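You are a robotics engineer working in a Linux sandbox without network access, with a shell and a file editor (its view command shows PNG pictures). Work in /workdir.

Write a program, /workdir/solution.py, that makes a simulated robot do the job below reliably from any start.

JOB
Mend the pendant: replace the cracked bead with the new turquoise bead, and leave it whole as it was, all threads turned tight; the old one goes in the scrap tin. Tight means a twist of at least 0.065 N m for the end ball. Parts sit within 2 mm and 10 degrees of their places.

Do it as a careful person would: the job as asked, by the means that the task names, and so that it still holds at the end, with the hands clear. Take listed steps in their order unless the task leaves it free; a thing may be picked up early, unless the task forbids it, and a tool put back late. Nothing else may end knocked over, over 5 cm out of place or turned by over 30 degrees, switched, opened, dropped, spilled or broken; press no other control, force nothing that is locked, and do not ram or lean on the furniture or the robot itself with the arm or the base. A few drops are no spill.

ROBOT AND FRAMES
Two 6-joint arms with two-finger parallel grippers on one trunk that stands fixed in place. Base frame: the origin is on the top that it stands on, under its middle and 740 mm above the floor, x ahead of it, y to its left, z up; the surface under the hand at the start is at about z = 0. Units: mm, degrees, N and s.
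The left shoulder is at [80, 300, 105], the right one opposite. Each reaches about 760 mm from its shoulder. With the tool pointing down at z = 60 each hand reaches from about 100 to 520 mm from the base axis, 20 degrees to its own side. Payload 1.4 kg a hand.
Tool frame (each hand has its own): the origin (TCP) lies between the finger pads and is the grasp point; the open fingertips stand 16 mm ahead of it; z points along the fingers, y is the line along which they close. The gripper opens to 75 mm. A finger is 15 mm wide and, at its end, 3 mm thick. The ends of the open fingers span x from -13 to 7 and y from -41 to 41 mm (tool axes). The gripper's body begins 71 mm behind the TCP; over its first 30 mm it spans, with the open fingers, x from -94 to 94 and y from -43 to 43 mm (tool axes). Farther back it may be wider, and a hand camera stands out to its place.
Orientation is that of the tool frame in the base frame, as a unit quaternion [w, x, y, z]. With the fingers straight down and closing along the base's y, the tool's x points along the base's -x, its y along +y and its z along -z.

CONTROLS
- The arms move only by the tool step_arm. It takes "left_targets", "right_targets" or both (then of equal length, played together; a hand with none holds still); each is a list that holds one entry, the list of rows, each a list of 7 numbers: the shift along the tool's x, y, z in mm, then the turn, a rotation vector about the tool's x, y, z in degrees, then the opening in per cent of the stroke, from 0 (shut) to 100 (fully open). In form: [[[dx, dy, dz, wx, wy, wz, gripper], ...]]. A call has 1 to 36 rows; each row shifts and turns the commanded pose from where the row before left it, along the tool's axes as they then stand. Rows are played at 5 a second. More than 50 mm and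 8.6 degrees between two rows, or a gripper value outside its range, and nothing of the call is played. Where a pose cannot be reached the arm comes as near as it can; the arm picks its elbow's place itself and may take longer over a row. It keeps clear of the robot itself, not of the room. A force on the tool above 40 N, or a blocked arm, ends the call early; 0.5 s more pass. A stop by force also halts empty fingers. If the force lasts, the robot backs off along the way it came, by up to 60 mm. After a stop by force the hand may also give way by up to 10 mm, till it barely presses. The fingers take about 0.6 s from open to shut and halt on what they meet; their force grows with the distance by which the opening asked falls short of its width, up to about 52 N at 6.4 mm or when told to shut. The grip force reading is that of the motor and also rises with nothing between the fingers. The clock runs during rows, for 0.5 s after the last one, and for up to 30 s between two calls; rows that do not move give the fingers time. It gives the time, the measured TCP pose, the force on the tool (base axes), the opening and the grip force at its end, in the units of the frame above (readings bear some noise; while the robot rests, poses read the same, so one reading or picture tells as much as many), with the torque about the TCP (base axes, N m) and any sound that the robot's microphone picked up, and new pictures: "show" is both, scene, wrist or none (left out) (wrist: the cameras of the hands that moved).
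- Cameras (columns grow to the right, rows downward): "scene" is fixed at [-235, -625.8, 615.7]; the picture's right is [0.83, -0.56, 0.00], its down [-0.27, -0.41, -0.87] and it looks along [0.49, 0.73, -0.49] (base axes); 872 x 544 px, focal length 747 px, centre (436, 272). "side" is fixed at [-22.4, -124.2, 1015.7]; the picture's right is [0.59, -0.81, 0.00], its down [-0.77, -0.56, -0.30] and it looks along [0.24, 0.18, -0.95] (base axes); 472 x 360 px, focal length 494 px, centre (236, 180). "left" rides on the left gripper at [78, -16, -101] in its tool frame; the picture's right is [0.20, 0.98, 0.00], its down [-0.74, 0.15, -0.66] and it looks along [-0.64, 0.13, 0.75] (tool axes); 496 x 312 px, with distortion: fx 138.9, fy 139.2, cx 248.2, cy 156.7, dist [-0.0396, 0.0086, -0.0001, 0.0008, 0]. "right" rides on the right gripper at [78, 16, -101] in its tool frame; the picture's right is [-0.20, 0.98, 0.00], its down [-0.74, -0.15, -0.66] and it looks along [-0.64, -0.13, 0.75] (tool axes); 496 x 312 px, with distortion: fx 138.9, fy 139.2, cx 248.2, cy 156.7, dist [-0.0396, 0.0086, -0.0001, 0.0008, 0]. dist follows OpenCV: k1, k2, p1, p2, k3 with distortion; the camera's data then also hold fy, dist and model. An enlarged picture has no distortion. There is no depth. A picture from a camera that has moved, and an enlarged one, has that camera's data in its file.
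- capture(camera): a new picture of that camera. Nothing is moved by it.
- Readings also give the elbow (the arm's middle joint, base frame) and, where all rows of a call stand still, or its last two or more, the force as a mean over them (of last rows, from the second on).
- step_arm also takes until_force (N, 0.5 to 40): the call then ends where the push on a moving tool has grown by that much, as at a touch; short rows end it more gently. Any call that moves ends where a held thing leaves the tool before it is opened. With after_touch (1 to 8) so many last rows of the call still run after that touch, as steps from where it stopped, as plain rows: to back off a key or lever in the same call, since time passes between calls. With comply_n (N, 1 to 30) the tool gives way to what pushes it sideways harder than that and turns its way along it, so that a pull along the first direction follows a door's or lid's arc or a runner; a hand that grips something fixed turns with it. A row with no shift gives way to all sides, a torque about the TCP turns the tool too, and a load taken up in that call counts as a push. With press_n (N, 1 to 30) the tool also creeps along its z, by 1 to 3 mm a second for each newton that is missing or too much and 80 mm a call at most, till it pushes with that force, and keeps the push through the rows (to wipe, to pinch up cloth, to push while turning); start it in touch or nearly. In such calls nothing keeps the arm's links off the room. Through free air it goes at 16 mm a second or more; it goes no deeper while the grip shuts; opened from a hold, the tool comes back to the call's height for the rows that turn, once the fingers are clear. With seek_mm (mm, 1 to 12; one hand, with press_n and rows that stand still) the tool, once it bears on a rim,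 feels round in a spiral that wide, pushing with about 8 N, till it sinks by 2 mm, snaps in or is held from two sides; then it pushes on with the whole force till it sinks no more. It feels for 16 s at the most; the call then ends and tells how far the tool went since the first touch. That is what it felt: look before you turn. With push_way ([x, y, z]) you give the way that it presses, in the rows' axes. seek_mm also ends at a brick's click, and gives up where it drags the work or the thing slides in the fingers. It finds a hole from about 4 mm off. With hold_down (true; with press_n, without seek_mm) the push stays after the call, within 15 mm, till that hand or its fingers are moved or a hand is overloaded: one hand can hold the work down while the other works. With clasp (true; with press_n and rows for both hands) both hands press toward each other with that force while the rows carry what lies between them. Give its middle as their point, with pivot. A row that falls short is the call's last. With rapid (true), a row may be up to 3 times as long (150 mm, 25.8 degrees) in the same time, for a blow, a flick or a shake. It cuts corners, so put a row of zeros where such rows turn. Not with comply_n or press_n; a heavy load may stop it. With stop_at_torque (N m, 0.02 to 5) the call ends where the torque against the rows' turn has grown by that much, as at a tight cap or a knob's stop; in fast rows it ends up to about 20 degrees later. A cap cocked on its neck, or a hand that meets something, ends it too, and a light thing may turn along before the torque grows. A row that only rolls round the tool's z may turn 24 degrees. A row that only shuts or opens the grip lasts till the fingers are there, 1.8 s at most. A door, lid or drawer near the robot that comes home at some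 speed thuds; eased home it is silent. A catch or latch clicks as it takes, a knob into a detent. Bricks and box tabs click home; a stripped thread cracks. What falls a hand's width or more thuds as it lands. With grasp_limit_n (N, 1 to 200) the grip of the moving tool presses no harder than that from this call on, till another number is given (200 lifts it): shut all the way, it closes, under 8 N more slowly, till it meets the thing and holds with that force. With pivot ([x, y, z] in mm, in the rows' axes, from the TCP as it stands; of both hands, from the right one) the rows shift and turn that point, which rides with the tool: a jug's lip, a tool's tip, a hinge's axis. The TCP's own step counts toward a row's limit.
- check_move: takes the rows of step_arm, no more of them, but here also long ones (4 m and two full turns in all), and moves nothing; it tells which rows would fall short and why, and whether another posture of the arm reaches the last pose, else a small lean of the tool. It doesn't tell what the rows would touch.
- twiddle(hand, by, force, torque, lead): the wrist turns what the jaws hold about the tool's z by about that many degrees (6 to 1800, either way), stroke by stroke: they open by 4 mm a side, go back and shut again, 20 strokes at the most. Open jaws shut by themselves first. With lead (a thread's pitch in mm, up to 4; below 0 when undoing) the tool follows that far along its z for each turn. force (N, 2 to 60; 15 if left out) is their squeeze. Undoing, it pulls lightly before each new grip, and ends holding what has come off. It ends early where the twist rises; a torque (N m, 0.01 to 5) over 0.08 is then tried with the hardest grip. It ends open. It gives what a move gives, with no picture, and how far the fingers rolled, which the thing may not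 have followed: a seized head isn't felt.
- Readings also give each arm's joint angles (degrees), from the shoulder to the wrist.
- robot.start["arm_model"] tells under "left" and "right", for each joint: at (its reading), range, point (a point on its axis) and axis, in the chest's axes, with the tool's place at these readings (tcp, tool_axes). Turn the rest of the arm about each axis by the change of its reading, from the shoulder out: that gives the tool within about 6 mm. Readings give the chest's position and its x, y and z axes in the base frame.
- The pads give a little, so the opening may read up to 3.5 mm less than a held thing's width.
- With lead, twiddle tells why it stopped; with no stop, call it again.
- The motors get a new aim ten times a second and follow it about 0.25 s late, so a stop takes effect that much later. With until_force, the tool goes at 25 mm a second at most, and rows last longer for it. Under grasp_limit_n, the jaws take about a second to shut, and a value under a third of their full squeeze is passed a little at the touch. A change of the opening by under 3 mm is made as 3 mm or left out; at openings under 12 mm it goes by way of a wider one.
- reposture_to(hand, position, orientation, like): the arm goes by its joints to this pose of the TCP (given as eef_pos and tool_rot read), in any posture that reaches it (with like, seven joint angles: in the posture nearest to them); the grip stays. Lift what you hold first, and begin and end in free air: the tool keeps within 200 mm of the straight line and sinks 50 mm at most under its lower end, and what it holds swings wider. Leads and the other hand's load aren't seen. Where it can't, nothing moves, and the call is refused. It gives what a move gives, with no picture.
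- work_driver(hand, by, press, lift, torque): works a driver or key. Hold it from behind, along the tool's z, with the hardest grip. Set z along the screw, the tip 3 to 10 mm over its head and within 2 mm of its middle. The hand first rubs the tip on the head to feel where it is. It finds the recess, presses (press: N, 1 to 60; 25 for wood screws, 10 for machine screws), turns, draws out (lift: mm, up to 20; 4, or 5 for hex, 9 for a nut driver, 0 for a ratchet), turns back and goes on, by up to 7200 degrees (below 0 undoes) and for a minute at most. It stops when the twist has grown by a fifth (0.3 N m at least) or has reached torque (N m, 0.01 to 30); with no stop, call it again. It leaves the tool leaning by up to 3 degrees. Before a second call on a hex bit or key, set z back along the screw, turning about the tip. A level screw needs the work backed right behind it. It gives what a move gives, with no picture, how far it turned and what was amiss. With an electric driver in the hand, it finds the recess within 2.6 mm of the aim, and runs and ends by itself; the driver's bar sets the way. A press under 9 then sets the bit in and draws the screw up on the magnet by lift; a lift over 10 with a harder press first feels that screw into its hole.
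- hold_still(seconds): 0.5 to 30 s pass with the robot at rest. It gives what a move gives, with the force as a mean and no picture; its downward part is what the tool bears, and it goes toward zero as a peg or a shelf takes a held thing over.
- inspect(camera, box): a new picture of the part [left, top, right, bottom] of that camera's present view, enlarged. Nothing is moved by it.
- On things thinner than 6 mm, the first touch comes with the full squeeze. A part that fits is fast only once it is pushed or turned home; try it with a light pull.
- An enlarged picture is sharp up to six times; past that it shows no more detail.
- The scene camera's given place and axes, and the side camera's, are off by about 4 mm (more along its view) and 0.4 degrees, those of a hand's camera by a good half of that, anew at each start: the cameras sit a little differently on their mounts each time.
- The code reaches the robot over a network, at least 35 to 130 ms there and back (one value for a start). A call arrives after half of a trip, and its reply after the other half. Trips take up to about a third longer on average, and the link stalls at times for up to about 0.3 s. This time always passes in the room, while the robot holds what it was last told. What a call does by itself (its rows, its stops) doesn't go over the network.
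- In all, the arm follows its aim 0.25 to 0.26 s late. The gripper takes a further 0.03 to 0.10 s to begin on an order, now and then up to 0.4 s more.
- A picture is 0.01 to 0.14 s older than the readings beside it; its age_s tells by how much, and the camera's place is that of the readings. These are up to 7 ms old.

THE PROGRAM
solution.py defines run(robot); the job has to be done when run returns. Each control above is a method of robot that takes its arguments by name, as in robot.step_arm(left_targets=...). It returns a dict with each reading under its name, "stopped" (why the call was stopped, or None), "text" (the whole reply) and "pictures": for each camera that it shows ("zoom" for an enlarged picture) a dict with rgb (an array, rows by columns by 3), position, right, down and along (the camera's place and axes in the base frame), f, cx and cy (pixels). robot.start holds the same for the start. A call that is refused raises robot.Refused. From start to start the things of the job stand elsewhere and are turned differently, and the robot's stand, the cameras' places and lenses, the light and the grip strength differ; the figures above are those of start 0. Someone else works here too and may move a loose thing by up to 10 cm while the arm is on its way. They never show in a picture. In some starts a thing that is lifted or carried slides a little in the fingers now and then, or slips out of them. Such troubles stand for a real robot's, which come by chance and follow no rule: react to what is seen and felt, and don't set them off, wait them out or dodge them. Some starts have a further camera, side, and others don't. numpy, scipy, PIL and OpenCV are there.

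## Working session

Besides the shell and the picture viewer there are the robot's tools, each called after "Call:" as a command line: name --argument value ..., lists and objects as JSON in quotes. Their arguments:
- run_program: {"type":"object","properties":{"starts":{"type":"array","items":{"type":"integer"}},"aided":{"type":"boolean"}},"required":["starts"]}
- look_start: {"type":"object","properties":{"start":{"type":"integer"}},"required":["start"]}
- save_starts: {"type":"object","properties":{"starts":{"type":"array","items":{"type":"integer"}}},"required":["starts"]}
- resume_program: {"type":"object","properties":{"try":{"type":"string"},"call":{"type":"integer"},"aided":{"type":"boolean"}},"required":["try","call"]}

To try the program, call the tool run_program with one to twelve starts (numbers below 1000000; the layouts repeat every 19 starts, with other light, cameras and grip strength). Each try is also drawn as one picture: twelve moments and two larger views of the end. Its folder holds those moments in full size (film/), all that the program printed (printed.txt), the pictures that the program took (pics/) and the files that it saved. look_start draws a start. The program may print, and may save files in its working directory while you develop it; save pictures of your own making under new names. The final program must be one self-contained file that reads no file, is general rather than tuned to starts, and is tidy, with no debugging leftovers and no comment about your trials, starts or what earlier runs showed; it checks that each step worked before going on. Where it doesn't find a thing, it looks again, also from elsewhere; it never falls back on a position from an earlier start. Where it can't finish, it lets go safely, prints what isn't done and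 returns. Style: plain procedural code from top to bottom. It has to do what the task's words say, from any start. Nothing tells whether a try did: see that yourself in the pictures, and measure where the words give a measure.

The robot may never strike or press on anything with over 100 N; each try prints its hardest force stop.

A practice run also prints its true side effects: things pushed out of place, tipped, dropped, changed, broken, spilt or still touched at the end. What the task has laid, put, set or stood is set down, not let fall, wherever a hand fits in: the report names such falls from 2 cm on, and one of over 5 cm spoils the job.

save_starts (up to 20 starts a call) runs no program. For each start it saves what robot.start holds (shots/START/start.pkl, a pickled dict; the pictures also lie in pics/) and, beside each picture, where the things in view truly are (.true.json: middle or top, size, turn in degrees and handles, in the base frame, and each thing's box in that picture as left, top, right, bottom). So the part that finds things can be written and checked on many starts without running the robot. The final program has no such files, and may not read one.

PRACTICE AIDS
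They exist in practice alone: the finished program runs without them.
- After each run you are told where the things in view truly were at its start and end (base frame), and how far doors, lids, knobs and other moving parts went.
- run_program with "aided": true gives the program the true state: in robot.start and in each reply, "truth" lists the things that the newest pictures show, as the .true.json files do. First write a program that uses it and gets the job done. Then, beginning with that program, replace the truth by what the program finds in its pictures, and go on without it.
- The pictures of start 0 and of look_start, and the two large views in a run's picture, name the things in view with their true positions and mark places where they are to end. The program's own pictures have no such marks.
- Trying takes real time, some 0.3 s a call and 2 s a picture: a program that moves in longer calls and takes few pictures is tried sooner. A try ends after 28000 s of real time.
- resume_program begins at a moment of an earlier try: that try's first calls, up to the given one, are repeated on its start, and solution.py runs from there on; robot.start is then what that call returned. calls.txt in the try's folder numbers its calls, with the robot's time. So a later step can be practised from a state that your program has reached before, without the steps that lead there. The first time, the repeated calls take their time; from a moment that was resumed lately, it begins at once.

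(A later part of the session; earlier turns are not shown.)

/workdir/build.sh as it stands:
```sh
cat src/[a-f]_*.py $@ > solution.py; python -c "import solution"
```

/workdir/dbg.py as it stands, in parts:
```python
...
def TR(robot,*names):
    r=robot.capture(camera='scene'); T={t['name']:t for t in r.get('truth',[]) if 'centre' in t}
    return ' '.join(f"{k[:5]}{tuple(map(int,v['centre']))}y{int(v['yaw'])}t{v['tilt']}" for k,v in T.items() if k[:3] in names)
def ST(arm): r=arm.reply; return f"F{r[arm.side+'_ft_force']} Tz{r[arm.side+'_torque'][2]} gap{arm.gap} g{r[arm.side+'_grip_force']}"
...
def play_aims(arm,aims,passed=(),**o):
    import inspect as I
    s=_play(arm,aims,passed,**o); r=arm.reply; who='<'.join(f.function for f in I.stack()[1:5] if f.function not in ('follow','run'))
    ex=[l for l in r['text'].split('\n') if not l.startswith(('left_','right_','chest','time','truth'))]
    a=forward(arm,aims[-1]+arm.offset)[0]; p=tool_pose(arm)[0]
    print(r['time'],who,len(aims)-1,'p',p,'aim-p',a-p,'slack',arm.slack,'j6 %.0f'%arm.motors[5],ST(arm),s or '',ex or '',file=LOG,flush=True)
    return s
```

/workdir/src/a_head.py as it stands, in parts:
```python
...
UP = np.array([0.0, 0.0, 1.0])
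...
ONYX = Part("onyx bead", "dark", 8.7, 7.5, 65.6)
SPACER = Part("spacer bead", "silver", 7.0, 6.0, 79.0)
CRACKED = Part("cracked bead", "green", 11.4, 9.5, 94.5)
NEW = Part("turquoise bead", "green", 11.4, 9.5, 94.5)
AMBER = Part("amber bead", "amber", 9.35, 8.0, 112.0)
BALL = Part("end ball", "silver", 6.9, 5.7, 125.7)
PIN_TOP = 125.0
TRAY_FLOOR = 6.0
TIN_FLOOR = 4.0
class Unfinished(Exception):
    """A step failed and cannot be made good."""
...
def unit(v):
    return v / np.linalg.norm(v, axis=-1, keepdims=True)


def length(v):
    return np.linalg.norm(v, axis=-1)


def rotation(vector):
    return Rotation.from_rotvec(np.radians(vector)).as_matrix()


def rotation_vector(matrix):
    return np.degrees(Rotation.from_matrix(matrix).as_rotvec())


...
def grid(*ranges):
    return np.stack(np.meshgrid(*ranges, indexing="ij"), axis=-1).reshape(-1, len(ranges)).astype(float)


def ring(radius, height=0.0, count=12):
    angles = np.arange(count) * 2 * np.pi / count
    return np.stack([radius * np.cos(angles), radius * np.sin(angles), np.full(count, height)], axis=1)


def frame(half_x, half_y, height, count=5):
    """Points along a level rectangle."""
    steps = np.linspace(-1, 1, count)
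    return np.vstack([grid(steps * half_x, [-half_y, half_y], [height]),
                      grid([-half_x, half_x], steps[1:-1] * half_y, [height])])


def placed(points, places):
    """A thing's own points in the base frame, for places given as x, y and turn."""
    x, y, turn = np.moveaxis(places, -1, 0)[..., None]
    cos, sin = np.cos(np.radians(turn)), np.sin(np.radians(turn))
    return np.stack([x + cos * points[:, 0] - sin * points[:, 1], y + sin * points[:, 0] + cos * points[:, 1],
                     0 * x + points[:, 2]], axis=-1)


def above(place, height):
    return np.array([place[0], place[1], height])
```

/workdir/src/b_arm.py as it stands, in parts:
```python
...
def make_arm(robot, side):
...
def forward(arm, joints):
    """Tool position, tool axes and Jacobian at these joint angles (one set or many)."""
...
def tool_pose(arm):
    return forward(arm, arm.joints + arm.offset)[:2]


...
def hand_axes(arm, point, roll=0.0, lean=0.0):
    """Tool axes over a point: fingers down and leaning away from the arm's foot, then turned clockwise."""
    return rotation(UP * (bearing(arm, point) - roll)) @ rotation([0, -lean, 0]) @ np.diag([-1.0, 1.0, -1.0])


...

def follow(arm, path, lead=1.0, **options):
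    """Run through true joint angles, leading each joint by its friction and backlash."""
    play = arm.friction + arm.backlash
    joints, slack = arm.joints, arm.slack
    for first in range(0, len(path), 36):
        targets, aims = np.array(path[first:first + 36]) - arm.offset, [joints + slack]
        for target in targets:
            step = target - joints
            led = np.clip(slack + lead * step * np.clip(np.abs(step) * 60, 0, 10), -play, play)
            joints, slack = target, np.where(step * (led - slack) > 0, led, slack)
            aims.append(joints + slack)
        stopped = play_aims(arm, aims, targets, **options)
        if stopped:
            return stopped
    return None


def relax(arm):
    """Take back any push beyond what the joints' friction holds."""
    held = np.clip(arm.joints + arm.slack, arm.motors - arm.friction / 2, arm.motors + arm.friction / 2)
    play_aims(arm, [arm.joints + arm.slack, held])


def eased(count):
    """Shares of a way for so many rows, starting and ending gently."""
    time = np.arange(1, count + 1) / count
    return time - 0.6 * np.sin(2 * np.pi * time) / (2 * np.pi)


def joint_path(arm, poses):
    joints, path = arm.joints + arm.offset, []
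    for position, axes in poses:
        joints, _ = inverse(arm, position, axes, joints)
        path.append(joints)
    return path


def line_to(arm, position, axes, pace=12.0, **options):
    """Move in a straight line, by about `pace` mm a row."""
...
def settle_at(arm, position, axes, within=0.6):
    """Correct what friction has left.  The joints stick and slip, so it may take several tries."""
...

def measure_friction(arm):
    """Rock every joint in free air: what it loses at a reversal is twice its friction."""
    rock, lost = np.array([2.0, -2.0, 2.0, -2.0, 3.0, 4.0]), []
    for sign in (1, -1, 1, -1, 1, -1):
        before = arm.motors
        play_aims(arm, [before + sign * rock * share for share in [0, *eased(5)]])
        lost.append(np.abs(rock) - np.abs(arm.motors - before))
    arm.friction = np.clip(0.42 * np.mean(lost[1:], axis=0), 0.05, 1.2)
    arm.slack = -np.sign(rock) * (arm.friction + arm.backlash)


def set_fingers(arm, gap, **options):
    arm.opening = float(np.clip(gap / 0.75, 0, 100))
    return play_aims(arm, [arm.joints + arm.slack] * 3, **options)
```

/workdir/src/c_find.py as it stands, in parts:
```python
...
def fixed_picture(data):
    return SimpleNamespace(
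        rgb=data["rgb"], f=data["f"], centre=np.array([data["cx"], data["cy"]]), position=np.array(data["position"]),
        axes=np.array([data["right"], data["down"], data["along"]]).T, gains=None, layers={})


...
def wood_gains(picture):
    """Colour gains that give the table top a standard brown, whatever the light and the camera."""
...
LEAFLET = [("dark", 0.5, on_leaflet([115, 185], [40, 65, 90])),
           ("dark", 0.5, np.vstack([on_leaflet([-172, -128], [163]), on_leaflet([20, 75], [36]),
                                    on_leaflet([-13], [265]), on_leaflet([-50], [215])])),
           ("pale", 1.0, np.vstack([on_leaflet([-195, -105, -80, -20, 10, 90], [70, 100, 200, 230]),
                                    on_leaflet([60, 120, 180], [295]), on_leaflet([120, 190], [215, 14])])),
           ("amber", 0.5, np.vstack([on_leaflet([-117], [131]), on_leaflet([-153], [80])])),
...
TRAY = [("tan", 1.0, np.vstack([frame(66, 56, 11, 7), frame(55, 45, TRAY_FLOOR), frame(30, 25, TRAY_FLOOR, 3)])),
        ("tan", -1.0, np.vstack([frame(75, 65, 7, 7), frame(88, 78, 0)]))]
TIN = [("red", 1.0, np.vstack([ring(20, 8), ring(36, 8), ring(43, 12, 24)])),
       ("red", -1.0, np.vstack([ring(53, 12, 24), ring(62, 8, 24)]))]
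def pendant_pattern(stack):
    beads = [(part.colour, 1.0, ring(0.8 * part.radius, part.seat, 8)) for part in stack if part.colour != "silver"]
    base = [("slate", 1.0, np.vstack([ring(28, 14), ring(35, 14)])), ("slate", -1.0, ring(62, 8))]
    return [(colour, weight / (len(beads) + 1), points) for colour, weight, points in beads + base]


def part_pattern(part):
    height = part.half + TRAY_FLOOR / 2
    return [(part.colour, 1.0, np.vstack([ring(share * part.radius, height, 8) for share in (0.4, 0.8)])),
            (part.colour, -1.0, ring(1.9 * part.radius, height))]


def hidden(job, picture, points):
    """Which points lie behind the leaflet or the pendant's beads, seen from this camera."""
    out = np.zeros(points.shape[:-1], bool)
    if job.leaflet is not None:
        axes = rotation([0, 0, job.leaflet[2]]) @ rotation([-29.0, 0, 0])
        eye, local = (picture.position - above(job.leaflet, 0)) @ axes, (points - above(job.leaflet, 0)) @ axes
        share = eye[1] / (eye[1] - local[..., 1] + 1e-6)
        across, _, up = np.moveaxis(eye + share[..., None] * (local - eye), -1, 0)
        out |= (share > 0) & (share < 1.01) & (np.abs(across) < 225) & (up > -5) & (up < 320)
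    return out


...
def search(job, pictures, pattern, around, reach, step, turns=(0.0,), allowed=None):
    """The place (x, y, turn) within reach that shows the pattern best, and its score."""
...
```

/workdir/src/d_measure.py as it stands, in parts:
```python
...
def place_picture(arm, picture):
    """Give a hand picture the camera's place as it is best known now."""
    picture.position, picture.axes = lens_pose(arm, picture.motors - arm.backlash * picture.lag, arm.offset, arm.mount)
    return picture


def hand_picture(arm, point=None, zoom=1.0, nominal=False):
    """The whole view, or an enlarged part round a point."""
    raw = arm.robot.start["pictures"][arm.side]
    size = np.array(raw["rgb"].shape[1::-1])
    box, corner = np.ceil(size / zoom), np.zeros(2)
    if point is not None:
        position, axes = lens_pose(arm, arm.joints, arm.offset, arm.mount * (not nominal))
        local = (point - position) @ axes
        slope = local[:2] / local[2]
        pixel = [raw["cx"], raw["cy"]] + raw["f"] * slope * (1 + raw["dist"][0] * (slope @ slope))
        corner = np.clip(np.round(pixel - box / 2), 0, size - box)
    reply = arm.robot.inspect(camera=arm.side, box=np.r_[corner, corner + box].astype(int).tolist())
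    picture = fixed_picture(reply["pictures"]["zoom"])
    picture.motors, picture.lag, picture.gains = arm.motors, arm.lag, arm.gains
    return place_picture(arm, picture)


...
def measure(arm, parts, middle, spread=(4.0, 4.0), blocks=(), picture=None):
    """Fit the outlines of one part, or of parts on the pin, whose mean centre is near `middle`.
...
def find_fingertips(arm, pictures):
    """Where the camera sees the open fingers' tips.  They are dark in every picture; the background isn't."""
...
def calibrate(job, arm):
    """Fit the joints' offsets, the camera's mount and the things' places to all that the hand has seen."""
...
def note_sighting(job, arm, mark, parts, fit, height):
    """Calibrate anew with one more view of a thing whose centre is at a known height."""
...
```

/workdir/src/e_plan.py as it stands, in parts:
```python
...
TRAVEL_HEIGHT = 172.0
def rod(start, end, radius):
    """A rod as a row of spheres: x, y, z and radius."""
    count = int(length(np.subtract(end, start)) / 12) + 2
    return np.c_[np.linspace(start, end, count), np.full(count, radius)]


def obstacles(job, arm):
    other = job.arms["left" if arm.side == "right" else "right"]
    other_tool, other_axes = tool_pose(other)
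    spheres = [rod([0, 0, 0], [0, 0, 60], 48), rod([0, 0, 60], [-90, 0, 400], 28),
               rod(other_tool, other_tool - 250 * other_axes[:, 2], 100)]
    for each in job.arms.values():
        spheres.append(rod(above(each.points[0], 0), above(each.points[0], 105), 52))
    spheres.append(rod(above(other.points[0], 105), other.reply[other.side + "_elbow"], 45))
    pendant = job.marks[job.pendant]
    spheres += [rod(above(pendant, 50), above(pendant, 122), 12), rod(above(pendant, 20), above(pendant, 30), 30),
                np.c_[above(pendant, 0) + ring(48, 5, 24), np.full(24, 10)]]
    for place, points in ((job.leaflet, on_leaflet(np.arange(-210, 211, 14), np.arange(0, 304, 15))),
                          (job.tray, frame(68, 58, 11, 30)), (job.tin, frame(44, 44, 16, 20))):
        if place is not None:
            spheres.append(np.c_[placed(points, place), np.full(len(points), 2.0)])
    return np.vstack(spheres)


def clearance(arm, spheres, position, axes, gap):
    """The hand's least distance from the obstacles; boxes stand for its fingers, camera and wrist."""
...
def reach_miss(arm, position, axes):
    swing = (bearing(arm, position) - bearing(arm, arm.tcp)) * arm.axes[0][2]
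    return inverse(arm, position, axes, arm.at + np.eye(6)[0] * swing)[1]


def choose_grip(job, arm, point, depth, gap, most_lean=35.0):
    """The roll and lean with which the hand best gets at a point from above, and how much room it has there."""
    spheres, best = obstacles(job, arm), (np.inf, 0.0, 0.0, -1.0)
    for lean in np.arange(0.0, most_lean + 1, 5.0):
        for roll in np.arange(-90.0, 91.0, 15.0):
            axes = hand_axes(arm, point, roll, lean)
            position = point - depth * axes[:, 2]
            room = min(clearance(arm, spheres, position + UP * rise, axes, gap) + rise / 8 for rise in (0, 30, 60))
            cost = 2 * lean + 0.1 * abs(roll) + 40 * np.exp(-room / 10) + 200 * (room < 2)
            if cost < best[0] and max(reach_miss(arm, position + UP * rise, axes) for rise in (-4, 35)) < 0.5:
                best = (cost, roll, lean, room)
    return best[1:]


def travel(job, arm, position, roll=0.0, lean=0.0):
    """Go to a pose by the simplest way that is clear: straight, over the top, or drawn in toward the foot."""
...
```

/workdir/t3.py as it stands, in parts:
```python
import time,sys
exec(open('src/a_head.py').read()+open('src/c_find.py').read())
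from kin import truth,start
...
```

View /workdir/start0/pics/000_scene.png

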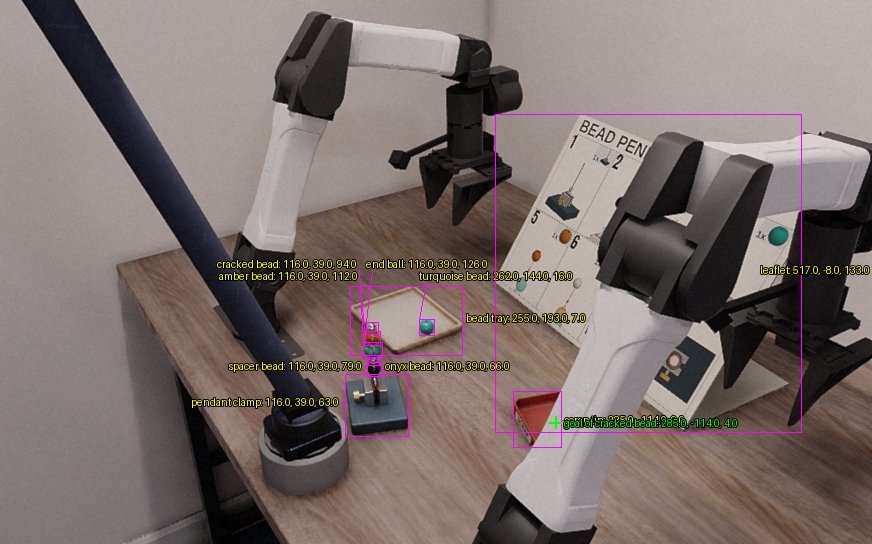

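```bash
cd /workdir && python - <<'EOF'
import re
s=open('src/b_arm.py').read()
s=s.replace('''    """Run through true joint angles, leading each joint by its friction and backlash."""
    play = arm.friction + arm.backlash
    joints, slack = arm.joints, arm.slack
''','''    """Run through true joint angles, leading each joint by its friction and backlash.

    In free air no joint stays farther than that from its command, which keeps the reckoning from drifting.
    """
    play = arm.friction + arm.backlash
    joints, slack = arm.joints, np.clip(arm.slack, -play, play)
''')
s=s.replace('''def measure_friction(arm):''','''def feel(arm, rise):
    """Go up or down by the shoulder alone, so that no other joint's friction leads the tool astray.

    Gives True once the way is made, False where the tool is held back; it then still pushes.
    """
    start, _, jacobian = forward(arm, arm.joints + arm.offset)
    per_mm = np.eye(6)[1] * np.sign(rise) / jacobian[2, 1]
    follow(arm, [arm.joints + arm.offset + share * 1.5 * per_mm for share in eased(2)])
    for sent in np.arange(1.5, 40, 1.5):
        gone = (tool_pose(arm)[0][2] - start[2]) * np.sign(rise)
        FEEL(arm, sent, gone)
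        if gone > abs(rise):
            return True
        if sent - gone > 2.5 + 0.5 / length(per_mm):
            return False
        play_aims(arm, [arm.joints + arm.slack + share * 1.5 * per_mm for share in (0, 0.5, 1, 1, 1, 1)])
    return False


def measure_friction(arm):''')
open('src/b_arm.py','w').write(s)

s=open('src/c_find.py').read()
s=s.replace('''gains=None, layers={})''','''gains=None, layers={}, blocks=[])''')
s=s.replace('''    """Which points lie behind the leaflet or the pendant's beads, seen from this camera."""
    out = np.zeros(points.shape[:-1], bool)
''','''    """Which points lie behind the leaflet or a held part, seen from this camera."""
    out = np.zeros(points.shape[:-1], bool)
    for centre, radius in picture.blocks:
        out |= length(np.cross(unit(points - picture.position), centre - picture.position)) < radius + 2
''')
open('src/c_find.py','w').write(s)

s=open('src/d_measure.py').read()
s=s.replace('''    picture.motors, picture.lag, picture.gains = arm.motors, arm.lag, arm.gains
''','''    picture.motors, picture.lag, picture.gains = arm.motors, arm.lag, arm.gains
    picture.blocks = [(held_centre(arm), arm.held.radius + 1.0)] if arm.held else []
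''')
s=s.replace('''def hand_picture(arm''','''def held_centre(arm):
    position, axes = tool_pose(arm)
    return position + axes @ arm.hold


def hand_picture(arm''')
open('src/d_measure.py','w').write(s)

s=open('src/e_plan.py').read()
s=s.replace('''    pendant = job.marks[job.pendant]
''','''    pendant = place_of(job, "pendant")
''')
s=s.replace('''(job.tin, frame(44, 44, 16, 20))):''','''(job.tin, np.vstack([ring(r, 16, 60) for r in (44, 58)]))):''')
s=s.replace('''def obstacles(job, arm):''','''def place_of(job, thing):
    return job.marks[job.at[thing]]


def mark(job, thing, place):
    """From now on the thing is reckoned with at a place of its own, apart from earlier sightings."""
    job.marks.append(np.array(place[:2], float))
    job.at[thing] = len(job.marks) - 1


def obstacles(job, arm):''')
open('src/e_plan.py','w').write(s)
EOF
cat > src/f_look.py <<'EOF'
# ---------------------------------------------------------------- looking at the work

TABLE_MIDDLE = np.array([300.0, 0.0])


def pin(job, height):
    return above(place_of(job, "pendant"), height)


def centre_of(job, part):
    """Where a part's centre is, on the pin or lying loose."""
    return pin(job, part.seat) if part in job.stack else above(place_of(job, part), job.floor[part] + part.half)


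def sight_pendant(job, arm, spread=(3.0, 4.0), parts=None):
    """Measure the beads on the pin where they are expected, and calibrate with them."""
    loose = [BALL] if job.ball_loose and BALL in job.stack else []
    parts = parts or [part for part in job.stack if part not in loose]
    blocks = [(held_centre(arm), arm.held.radius + 1.0)] if arm.held else []
    blocks += [(pin(job, part.seat + 1.5), part.radius + 1.5) for part in loose]
    height = np.mean([part.seat for part in parts])
    fit = measure(arm, parts, pin(job, height), spread, blocks)
    if fit:
        note_sighting(job, arm, job.at["pendant"], parts, fit, height)
    return fit


def sight_part(job, arm, part, spread):
    if part in job.stack:
        return sight_pendant(job, arm, spread)
    centre = centre_of(job, part)
    fit = measure(arm, [part], centre, spread)
    if fit:
        note_sighting(job, arm, job.at[part], [part], fit, centre[2])
    return fit


def before_leaflet(job, places, margin):
    """Which places are at least so far from the ground that the leaflet stands on."""
    across, behind, _ = ((np.c_[places[:, :2], 0 * places[:, 0]] - above(job.leaflet, 0))
                         @ rotation(UP * job.leaflet[2])).T
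    return (behind < -margin) | (np.abs(across) > 210 + margin)


def first_look(job, robot):
    """Find the pendant and the leaflet roughly, and pick the nearer arm."""
    job.views = [fixed_picture(robot.start["pictures"][name]) for name in ("scene", "side")
                 if name in robot.start["pictures"]]
    place, score = search(job, job.views[:1], pendant_pattern(job.stack), TABLE_MIDDLE, 450, 5)
    job.first_sight = place[:2]
    mark(job, "pendant", place)

    def faces_pendant(places):
        front = placed(np.array([[0.0, -1.0, 0.0]]), places * [0, 0, 1])[:, 0, :2]
        return (front * unit(place[:2] - places[:, :2])).sum(axis=1) > 0.3

    job.leaflet, score = search(job, job.views, LEAFLET, TABLE_MIDDLE, 450, 16, np.arange(0, 360, 6.0), faces_pendant)
    return job.arms["left" if place[1] > 0 else "right"]


def get_bearings(job, arm):
    """Look at the pendant from several sides to calibrate the arm and its camera."""
    outward = unit(above(place_of(job, "pendant") - arm.points[0][:2], 0))
    travel(job, arm, pin(job, TRAVEL_HEIGHT) - 45 * outward)
    measure_friction(arm)
    views = [hand_picture(arm)]
    arm.gains = wood_gains(views[0])
    place, score = search(job, views, pendant_pattern(job.stack), place_of(job, "pendant"), 130, 3)
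    mark(job, "pendant", place)
    sight_pendant(job, arm, (9.0, 16.0), job.stack[2:])
    fingers = []
    for back, height, roll in ((15, 168, 0), (5, 162, -95), (0, 160, -20), (0, 160, 95), (0, 155, 20)):
        travel(job, arm, pin(job, height) - back * outward, roll)
        sight_pendant(job, arm, (7.0, 8.0))
        position, axes = tool_pose(arm)
        fingers.append(hand_picture(arm, position + axes @ [5.5, 0, 16], 4.5, nominal=True))
        views.append(hand_picture(arm))
    find_fingertips(arm, fingers)
    calibrate(job, arm)
    job.calibrated = True
    job.views += [place_picture(arm, view) for view in views]


def survey(job):
    """Place the other things from all the views so far."""
    job.leaflet, s0 = search(job, job.views, LEAFLET, job.leaflet, 30, 5, job.leaflet[2] + np.arange(-8, 9, 2.0))
    job.tray, s1 = search(job, job.views, TRAY, TABLE_MIDDLE, 450, 10, np.arange(0, 180, 10.0),
                          lambda places: before_leaflet(job, places, 50))
    job.tin, s2 = search(job, job.views, TIN, TABLE_MIDDLE, 450, 8, allowed=lambda places: before_leaflet(job, places, 35))
    place, s3 = search(job, job.views, part_pattern(NEW), TABLE_MIDDLE, 450, 4,
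                       allowed=lambda places: before_leaflet(job, places, 8))
    mark(job, NEW, place)
    job.floor[NEW] = floor_at(job, place)
    SAY('survey', job.leaflet, s0, job.tray, s1, job.tin, s2, place, s3)


def floor_at(job, place):
    inside = np.abs((above(place, 0) - above(job.tray, 0)) @ rotation(UP * job.tray[2]))[:2] < [70, 60]
    return TRAY_FLOOR if inside.all() else 0.0


def view_over(job, arm, place, roll=0.0):
    """A wide view of a place, from as nearly over it as there is room."""
    outward, spheres = unit(above(place[:2] - arm.points[0][:2], 0)), obstacles(job, arm)
    for back in range(20, 300, 20):
        position = above(place, TRAVEL_HEIGHT) - back * outward
        axes = hand_axes(arm, position, roll)
        if clearance(arm, spheres, position, axes, arm.gap) > 20 and reach_miss(arm, position, axes) < 15:
            travel(job, arm, position, roll)
            break
    return hand_picture(arm)


EOF
cat > src/g_act.py <<'EOF'
# ---------------------------------------------------------------- taking and placing parts

SQUEEZE = 25.0


def grip_depth(part):
    """How far ahead of the tool's origin a part's centre is held."""
    return 11.2 if part is BALL else 10.0


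def open_round(arm, part):
    set_fingers(arm, 2 * part.radius + 13)
    arm.held = None


def close_on(arm, part, squeeze=SQUEEZE):
    set_fingers(arm, 0, grasp_limit_n=squeeze)
    return -4.5 < arm.gap - 2 * part.radius < 1.5


def lift(arm, rise, **options):
    position, axes = tool_pose(arm)
    return line_to(arm, position + UP * rise, axes, **options)


def note_hold(arm, part, centre, lean):
    """Measure where a part sits in the fingers, while its height is still known."""
    fit = measure(arm, [part], centre, (2.5, 0.0))
    position, axes = tool_pose(arm)
    if fit:
        sight = fit.middle - fit.picture.position
        centre = fit.picture.position + sight * (centre[2] - fit.picture.position[2]) / sight[2]
    arm.held, arm.hold, arm.lean = part, (centre - position) @ axes, lean
    SAY('hold', part.name, arm.hold, fit and (fit.middle - position) @ axes, arm.gap)
    return fit


def take(job, arm, part):
    """Grip a part from above and lift it clear."""
    open_round(arm, part)
    centre = centre_of(job, part)
    roll, lean, room = choose_grip(job, arm, centre, grip_depth(part), arm.gap)
    axes = hand_axes(arm, centre, roll, lean)
    top = max(centre[2] + 25, PIN_TOP + 12) if part in job.stack else centre[2] + 32
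    travel(job, arm, above(centre, top) - grip_depth(part) * axes[:, 2], roll, lean)
    for rise, spread in ((8.0, (9.0, 8.0)), (0.0, (3.0, 4.0)), (0.0, (2.0, 0.0))):
        if not sight_part(job, arm, part, spread):
            raise Unfinished("lost sight of " + part.name)
        target = centre_of(job, part) + UP * rise - grip_depth(part) * axes[:, 2]
        if spread[1]:
            line_to(arm, target, axes, 4.0)
    e = settle_at(arm, target, axes, 0.8)
    SAY('take', part.name, roll, lean, round(room), 'e %.1f' % e, centre_of(job, part))
    if not close_on(arm, part):
        raise Unfinished("grip")
    note_hold(arm, part, centre_of(job, part), lean)
    if part in job.stack:
        job.stack.remove(part)
        lift(arm, PIN_TOP + 12 + part.half - part.seat, pace=2.5)
        mark(job, "pendant", place_of(job, "pendant"))
    else:
        del job.at[part]
        lift(arm, 30, pace=6.0)


def free_spot(job, arm):
    """A bare place on the table near the pendant, where the hand has room."""
    spheres = obstacles(job, arm)
    places = grid(np.arange(110, 520, 15), np.arange(-300, 301, 15), [0])
    others = np.vstack([spheres[spheres[:, 2] < 60, :2]] + [place_of(job, thing) for thing in job.at])
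    room = length(places[:, None, :2] - others).min(axis=1)
    reach = length(places[:, :2] - arm.points[0][:2])
    costs = length(places[:, :2] - place_of(job, "pendant")) - 3 * np.minimum(room, 55) + 0.5 * np.abs(reach - 300)
    allowed = (room > 30) & before_leaflet(job, places, 70) & (length(places[:, :2] - job.tray[:2]) > 80)
    for place in places[allowed][np.argsort(costs[allowed])]:
        if choose_grip(job, arm, above(place, 7), 11.0, 36.0, [arm.lean])[2] > 15:
            return place
    raise Unfinished("there is no free place on the table")


def put_down(job, arm, place, floor):
    part = arm.held
    centre = above(place, floor + part.half)
    roll, lean, room = choose_grip(job, arm, centre, arm.hold[2], 2 * part.radius + 13, [arm.lean])
    axes = hand_axes(arm, centre, roll, lean)
    travel(job, arm, centre + UP * 30 - axes @ arm.hold, roll, lean)
    line_to(arm, centre + UP * 4 - axes @ arm.hold, axes, 5.0)
    free = feel(arm, -16)
    relax(arm)
    SAY('down', part.name, roll, lean, round(room), free, held_centre(arm) - centre)
    mark(job, part, held_centre(arm))
    job.floor[part] = floor
    open_round(arm, part)
    lift(arm, 30, pace=6.0)


def hover_over_pin(job, arm, axes, gap, aside, within):
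    """Bring the held part's hole over the pin's tip, so far above it."""
    target = pin(job, PIN_TOP + arm.held.half + gap) + axes @ (aside - arm.hold)
    line_to(arm, target, axes, 4.0)
    sight_pendant(job, arm)
    target = pin(job, PIN_TOP + arm.held.half + gap) + axes @ (aside - arm.hold)
    return settle_at(arm, target, axes, within)


def set_on_pin(job, arm, roll, depth):
    """Lower the held part until the pin is so deep in its hole."""
    part, axes = arm.held, hand_axes(arm, pin(job, 0), roll, arm.lean)
    travel(job, arm, pin(job, PIN_TOP + part.half + 18) - axes @ arm.hold, roll, arm.lean)
    if not sight_pendant(job, arm, (6.0, 8.0)):
        raise Unfinished("lost sight of pendant")
    for aside in ([0, 0, 0], [1, 0, 0], [-1, 0, 0], [0, 1, 0], [0, -1, 0], [2, 0, 0], [-2, 0, 0]):
        e = hover_over_pin(job, arm, axes, 2.0, np.array(aside), 0.4)
        feel(arm, PIN_TOP + part.half - 6 - held_centre(arm)[2])
        SAY('pin', part.name, aside, 'e %.1f' % e, (held_centre(arm) - pin(job, PIN_TOP + part.half)))
        if held_centre(arm)[2] < PIN_TOP + part.half - depth:
            return
        relax(arm)
        lift(arm, 5, pace=3.0)
    raise Unfinished("pin")


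def thread_bead(job, arm):
    part = arm.held
    roll = choose_grip(job, arm, pin(job, part.seat), arm.hold[2], 2 * part.radius + 13, [arm.lean])[0]
    set_on_pin(job, arm, roll, 4.0)
    axes = hand_axes(arm, pin(job, 0), roll, arm.lean)
    line_to(arm, above(held_centre(arm), part.seat + 2) - axes @ arm.hold, axes, 2.5)
    feel(arm, -8)
    relax(arm)
    SAY('seat', part.name, held_centre(arm) - pin(job, part.seat))
    job.stack.append(part)
    open_round(arm, part)
    lift(arm, PIN_TOP + 12 - part.seat, pace=5.0)
    mark(job, "pendant", place_of(job, "pendant"))


# ---------------------------------------------------------------- the thread

SWING = 100.0


def stroke(arm, centre, rolls, lean, rise=0.0, pace=4.5, **options):
    """Turn the hand about the pin, from one roll to another."""
    poses = []
    for share in eased(int(abs(rolls[1] - rolls[0]) / pace) + 2):
        axes = hand_axes(arm, centre, rolls[0] + share * (rolls[1] - rolls[0]), lean)
        poses.append((centre + UP * rise * share - grip_depth(BALL) * axes[:, 2], axes))
    return follow(arm, joint_path(arm, poses), **options)


def stroke_lean(job, arm):
    """The least lean with which the wrist can swing both ways over the pin."""
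    def cost(lean):
        return lean + 3 * max(reach_miss(arm, pin(job, 139), hand_axes(arm, pin(job, 0), roll, lean))
                              for roll in np.linspace(-SWING, SWING, 9))
    return min(np.arange(0.0, 11.0, 2.0), key=cost)


def grip_ball(job, arm, height, roll, lean, squeeze=SQUEEZE):
    """Take hold of the ball on its thread; the open fingers are round it already."""
    axes = hand_axes(arm, pin(job, 0), roll, lean)
    mark(job, "pendant", place_of(job, "pendant"))
    if not sight_pendant(job, arm):
        raise Unfinished("lost sight of pendant")
    target = pin(job, height) - grip_depth(BALL) * axes[:, 2]
    line_to(arm, target, axes, 3.0)
    e = settle_at(arm, target, axes, 0.7)
    if not close_on(arm, BALL, squeeze):
        raise Unfinished("grip")
    SAY('grip', 'e %.1f' % e, tool_pose(arm)[0] - target, arm.gap, quiet=True)


def unscrew_ball(job, arm):
    lean = stroke_lean(job, arm)
    open_round(arm, BALL)
    axes = hand_axes(arm, pin(job, 0), SWING, lean)
    travel(job, arm, pin(job, BALL.seat + 14) - grip_depth(BALL) * axes[:, 2], SWING, lean)
    job.ball_loose = True
    for count in range(16):
        height = BALL.seat + min(0.25 * count, 2.0)
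        grip_ball(job, arm, height, SWING, lean)
        stroke(arm, pin(job, height), (SWING, -SWING), lean, 0.6)
        position, axes = tool_pose(arm)
        free = feel(arm, 5)
        SAY('stroke', count, position - pin(job, height + 11.2), free, tool_pose(arm)[0] - position, TR(arm.robot, 'end', 'pen'), quiet=not free)
        if free:
            job.stack.remove(BALL)
            lift(arm, 12, pace=4.0)
            position, axes = tool_pose(arm)
            note_hold(arm, BALL, position + axes[:, 2] * 10.5, lean)
            mark(job, "pendant", place_of(job, "pendant"))
            return
        relax(arm)
        stroke(arm, pin(job, height + 0.3), (-SWING, 12 - SWING), lean)
        open_round(arm, BALL)
        stroke(arm, pin(job, height + 2.5), (12 - SWING, SWING), lean, pace=6.0)
    raise Unfinished("the end ball doesn't come off")


EOF
rm src/f_act.py
python - <<'EOF'
s=open('/workdir/src/e_plan.py').read()
s=s.replace("def choose_grip(job, arm, point, depth, gap, most_lean=35.0):","def choose_grip(job, arm, point, depth, gap, leans=range(0, 36, 5)):")
s=s.replace("    for lean in np.arange(0.0, most_lean + 1, 5.0):\n","    for lean in leans:\n")
s=s.replace('''    spheres += [rod(above(pendant, 50), above(pendant, 122), 12), rod(above(pendant, 20), above(pendant, 30), 30),
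                np.c_[above(pendant, 0) + ring(48, 5, 24), np.full(24, 10)]]
''','''    spheres += [rod(above(pendant, 20), above(pendant, 30), 30),
                np.c_[above(pendant, 0) + ring(48, 5, 24), np.full(24, 10)]]
    if not at_pin:
        spheres.append(rod(above(pendant, 50), above(pendant, 122), 12))
''')
s=s.replace("def obstacles(job, arm):","def obstacles(job, arm, at_pin=False):")
s=s.replace("    spheres, best = obstacles(job, arm), (np.inf, 0.0, 0.0, -1.0)\n","    spheres = obstacles(job, arm, length(point[:2] - place_of(job, \"pendant\")) < 1)\n    best = (np.inf, 0.0, leans[0], -1.0)\n")
open('/workdir/src/e_plan.py','w').write(s)
s=open('/workdir/dbg.py').read()
s=s.replace("ex=[l for l in r['text'].split('\\n') if not l.startswith(('left_','right_','chest','time','truth'))]","ex=[l[:150] for l in r['text'].split('\\n') if not l.startswith(('left_','right_','chest','time','truth','left joints','right joints'))]")
s+='''
def SAY(*a,quiet=False):
    a=[round(float(x),2) if isinstance(x,float) else x for x in a]
    print('##',*a,file=LOG,flush=True)
    if not quiet: print(*a)
def FEEL(arm,sent,gone): print('   feel sent %.1f gone %.1f'%(sent,gone),ST(arm),file=LOG,flush=True)
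'''
open('/workdir/dbg.py','w').write(s)
EOF
cat > exp.py <<'EOF'
def run(robot):
    job=SimpleNamespace(arms={s:make_arm(robot,s) for s in ('left','right')},leaflet=None,tray=None,tin=None,marks=[],at={},floor={},calibrated=False,stack=[ONYX,SPACER,CRACKED,AMBER,BALL],ball_loose=False)
    arm=first_look(job,robot); get_bearings(job,arm); survey(job)
    SAY(arm.offset,arm.mount,arm.friction,TR(robot,'tur','scr','bea','lea'))
    unscrew_ball(job,arm)
    put_down(job,arm,free_spot(job,arm),0.0); SAY(TR(robot,'end','pen'))
    take(job,arm,AMBER)
    put_down(job,arm,free_spot(job,arm),0.0); SAY(TR(robot,'amb','pen'))
    take(job,arm,CRACKED)
    job.tin,s=search(job,[view_over(job,arm,job.tin)],TIN,job.tin,130,4); SAY('tin',job.tin,s)
    put_down(job,arm,job.tin,TIN_FLOOR); SAY(TR(robot,'cra','pen'))
    v=view_over(job,arm,place_of(job,NEW))
    p,s=search(job,[v],part_pattern(NEW),place_of(job,NEW),130,3,allowed=lambda places: before_leaflet(job, places, 8)); SAY('new',p,s); mark(job,NEW,p)
    take(job,arm,NEW)
    thread_bead(job,arm); SAY(TR(robot,'tur','pen'))
    take(job,arm,AMBER)
    thread_bead(job,arm); SAY(TR(robot,'amb','pen'))
    take(job,arm,BALL)
    set_on_pin(job,arm,-SWING,1.5); SAY(TR(robot,'end','pen'))
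EOF
sed -i 's/\[a-f\]/[a-z]/' build.sh; sh build.sh dbg.py exp.py
```

```text
(no output)
```

Call:
run_program --starts '[2]' --aided true

```text
start 2: the program crashed; ended at 91 s after 46 calls; force stops 0; side effects: none; picture: runs/017_start2/film.png
truly, at the start (base frame, mm): pendant clamp middle [144.0, 61.0, 63.0], turned -111.0 degrees; onyx bead middle [144.0, 61.0, 66.0], turned -111.0 degrees; spacer bead middle [144.0, 61.0, 79.0], turned -111.0 degrees; turquoise bead middle [242.0, 165.0, 16.0], turned -121.0 degrees; amber bead middle [144.0, 61.0, 112.0], turned -111.0 degrees; end ball middle [144.0, 61.0, 126.0], turned -111.0 degrees; cracked bead middle [144.0, 61.0, 94.0], turned -111.0 degrees; scrap tin top [283.0, -64.0, 4.0], turned -179.0 degrees; bead tray middle [270.0, 190.0, 7.0], turned -90.0 degrees; scrap tin middle [283.0, -64.0, 9.0], turned -179.0 degrees; leaflet middle [513.0, -74.0, 133.0], turned -106.0 degrees
truly, at the end (base frame, mm): pendant clamp middle [144.0, 61.0, 63.0], turned -111.0 degrees; onyx bead middle [144.0, 61.0, 66.0], turned -111.0 degrees; spacer bead middle [144.0, 61.0, 79.0], turned -111.0 degrees; turquoise bead middle [242.0, 165.0, 16.0], turned -121.0 degrees; amber bead middle [144.0, 61.0, 112.0], turned -111.0 degrees; end ball middle [144.0, 61.0, 126.0], turned 82.0 degrees; cracked bead middle [144.0, 61.0, 94.0], turned -111.0 degrees; scrap tin top [283.0, -64.0, 4.0], turned -179.0 degrees; bead tray middle [270.0, 190.0, 7.0], turned -90.0 degrees; scrap tin middle [283.0, -64.0, 9.0], turned -179.0 degrees; leaflet middle [513.0, -74.0, 133.0], turned -106.0 degrees
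survey [422.   -39.75 255.75] 2.92 [258.75 198.75  91.25] 0.3 [285. -58.   0.] 0.75 [238. 173.   0.] 0.91
[-0.67  1.39  0.38  2.29  4.01 -2.43] [-0.57  0.93  2.64  0.05 -0.21  0.09] [0.2  0.43 0.46 0.3  0.34 0.33] turqu(242, 165, 16)y-121t0 bead (270, 190, 7)y-90t0 scrap(283, -64, 9)y-179t0 leafl(513, -74, 133)y-106t0
Traceback (most recent call last):
  File "solution.py", line 1073, in run
    unscrew_ball(job,arm)
    ~~~~~~~~~~~~^^^^^^^^^
  File "solution.py", line 1039, in unscrew_ball
    stroke(arm, pin(job, height + 2.5), (12 - SWING, SWING), lean, pace=6.0)
    ~~~~~~^^^^^^^^^^^^^^^^^^^^^^^^^^^^^^^^^^^^^^^^^^^^^^^^^^^^^^^^^^^^^^^^^^
  File "solution.py", line 991, in stroke
    return follow(arm, joint_path(arm, poses), **options)
  File "solution.py", line 201, in follow
    stopped = play_aims(arm, aims, targets, **options)
  File "solution.py", line 1058, in play_aims
    s=_play(arm,aims,passed,**o); r=arm.reply; who='<'.join(f.function for f in I.stack()[1:5] if f.function not in ('follow','run'))
  File "solution.py", line 181, in play_aims
    reply = arm.robot.step_arm(**{arm.side + "_targets": [rows.tolist()]}, **options)
Refused: row 17 steps farther than a row can; nothing moved
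```

```bash
cd /workdir && python - <<'EOF'
s=open('src/b_arm.py').read()
s=s.replace('''def follow(arm, path, lead=1.0, **options):''','''def in_rows(arm, path):
    """Split the steps of a path that are too long for one row."""
    path = np.array([arm.joints + arm.offset, *path])
    positions, axes, _ = forward(arm, path)
    counts = 1 + np.maximum(length(np.diff(positions, axis=0)) // 35,
                            length(rotation_vector(axes[1:] @ axes[:-1].swapaxes(1, 2))) // 7.3).astype(int)
    return np.vstack([np.linspace(*ends, count + 1)[1:] for *ends, count in zip(path, path[1:], counts)])


def follow(arm, path, lead=1.0, **options):''')
s=s.replace('''    play = arm.friction + arm.backlash
    joints, slack = arm.joints, np.clip(arm.slack, -play, play)
''','''    play, path = arm.friction + arm.backlash, in_rows(arm, path)
    joints, slack = arm.joints, np.clip(arm.slack, -play, play)
''')
s=s.replace("np.array(path[first:first + 36]) - arm.offset","path[first:first + 36] - arm.offset")
open('src/b_arm.py','w').write(s)
EOF
sed -i 's/lean, pace=6.0)$/lean)/' src/g_act.py; grep -n "pace=6" src/g_act.py; sh build.sh dbg.py exp.py
```

```text
63:        lift(arm, 30, pace=6.0)
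94:    lift(arm, 30, pace=6.0)
```

Call:
run_program --starts '[2]' --aided true

```text
start 2: the program crashed; ended at 560 s after 320 calls; force stops 0; side effects: none; picture: runs/018_start2/film.png
truly, at the start (base frame, mm): pendant clamp middle [144.0, 61.0, 63.0], turned -111.0 degrees; onyx bead middle [144.0, 61.0, 66.0], turned -111.0 degrees; spacer bead middle [144.0, 61.0, 79.0], turned -111.0 degrees; turquoise bead middle [242.0, 165.0, 16.0], turned -121.0 degrees; amber bead middle [144.0, 61.0, 112.0], turned -111.0 degrees; end ball middle [144.0, 61.0, 126.0], turned -111.0 degrees; cracked bead middle [144.0, 61.0, 94.0], turned -111.0 degrees; scrap tin top [283.0, -64.0, 4.0], turned -179.0 degrees; bead tray middle [270.0, 190.0, 7.0], turned -90.0 degrees; scrap tin middle [283.0, -64.0, 9.0], turned -179.0 degrees; leaflet middle [513.0, -74.0, 133.0], turned -106.0 degrees
truly, at the end (base frame, mm): pendant clamp middle [144.0, 62.0, 63.0], turned -111.0 degrees; onyx bead middle [144.0, 62.0, 66.0], turned -111.0 degrees; spacer bead middle [144.0, 62.0, 79.0], turned -111.0 degrees; turquoise bead middle [144.0, 62.0, 94.0], turned 158.0 degrees; amber bead middle [144.0, 62.0, 112.0], turned -111.0 degrees; end ball middle [249.0, 55.0, 6.0], turned 179.0 degrees; cracked bead middle [286.0, -60.0, 14.0], turned -97.0 degrees; scrap tin top [283.0, -64.0, 4.0], turned -179.0 degrees; scrap tin middle [283.0, -64.0, 9.0], turned -179.0 degrees; bead tray middle [270.0, 190.0, 7.0], turned -90.0 degrees; leaflet middle [513.0, -74.0, 133.0], turned -106.0 degrees
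survey [422.62 -41.   256.25] 2.95 [258.75 197.5   91.25] 0.3 [282. -58.   0.] 0.75 [238.5 171.5   0. ] 0.9
[-0.7   1.45  0.29  2.22  3.94 -2.49] [-0.59  0.94  2.58  0.05 -0.18  0.11] [0.21 0.36 0.45 0.3  0.33 0.34] turqu(242, 165, 16)y-121t0 bead (270, 190, 7)y-90t0 scrap(283, -64, 9)y-179t0 leafl(513, -74, 133)y-106t0
stroke 7 [0.04 0.67 0.48] True [-0.71  1.51  7.65] penda(144, 62, 63)y-111t0 end b(143, 64, 137)y-83t2
hold end ball [ 1.61 -0.11 10.51] [-4.57  1.13 19.36] 12.2
down end ball 15.0 0.0 16 False [-1.63  2.52 -3.43]
penda(144, 62, 63)y-111t0 end b(249, 55, 6)y179t0
take amber bead 0.0 0 46 e 0.7 [139.72  66.95 112.  ]
hold amber bead [-0.   -0.17  9.57] [-1.6   0.15 11.78] 17.3
down amber bead -15.0 0 19 False [0.23 0.41 1.11]
penda(144, 62, 63)y-111t0 amber(114, -34, 8)y-106t0
take cracked bead 0.0 0 28 e 0.4 [138.75  68.09  94.5 ]
hold cracked bead [-0.38 -0.11 10.04] [-1.94  0.2  12.22] 21.1
tin [284. -54.   0.] 0.72
down cracked bead 0.0 0 0 False [-1.24  5.48  4.09]
penda(144, 62, 63)y-111t0 crack(286, -60, 14)y-97t0
new [233.38 175.75   0.  ] 0.84
take turquoise bead -45.0 0 14 e 1.0 [228.19 175.08  15.5 ]
hold turquoise bead [ 0.52 -0.27  9.51] [-1.75  0.18 12.69] 21.8
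pin turquoise bead [0, 0, 0] e 0.6 [-0.45  0.71 -6.41]
seat turquoise bead [-1.32  1.61  1.57]
penda(144, 62, 63)y-111t0 turqu(144, 62, 94)y158t0
take amber bead -15.0 0 19 e 1.0 [110.09 -27.43   8.  ]
hold amber bead [-0.1   0.11  7.79] [0.2  0.04 7.38] 17.5
pin amber bead [0, 0, 0] e 0.4 [ 0.54 -1.08 -6.04]
seat amber bead [ 0.49 -0.56 -1.28]
penda(144, 62, 63)y-111t0 amber(144, 62, 112)y-111t0
Traceback (most recent call last):
  File "solution.py", line 1095, in run
    take(job,arm,BALL)
    ~~~~^^^^^^^^^^^^^^
  File "solution.py", line 899, in take
    raise Unfinished("lost sight of " + part.name)
<run_path>.Unfinished: lost sight of end ball
```

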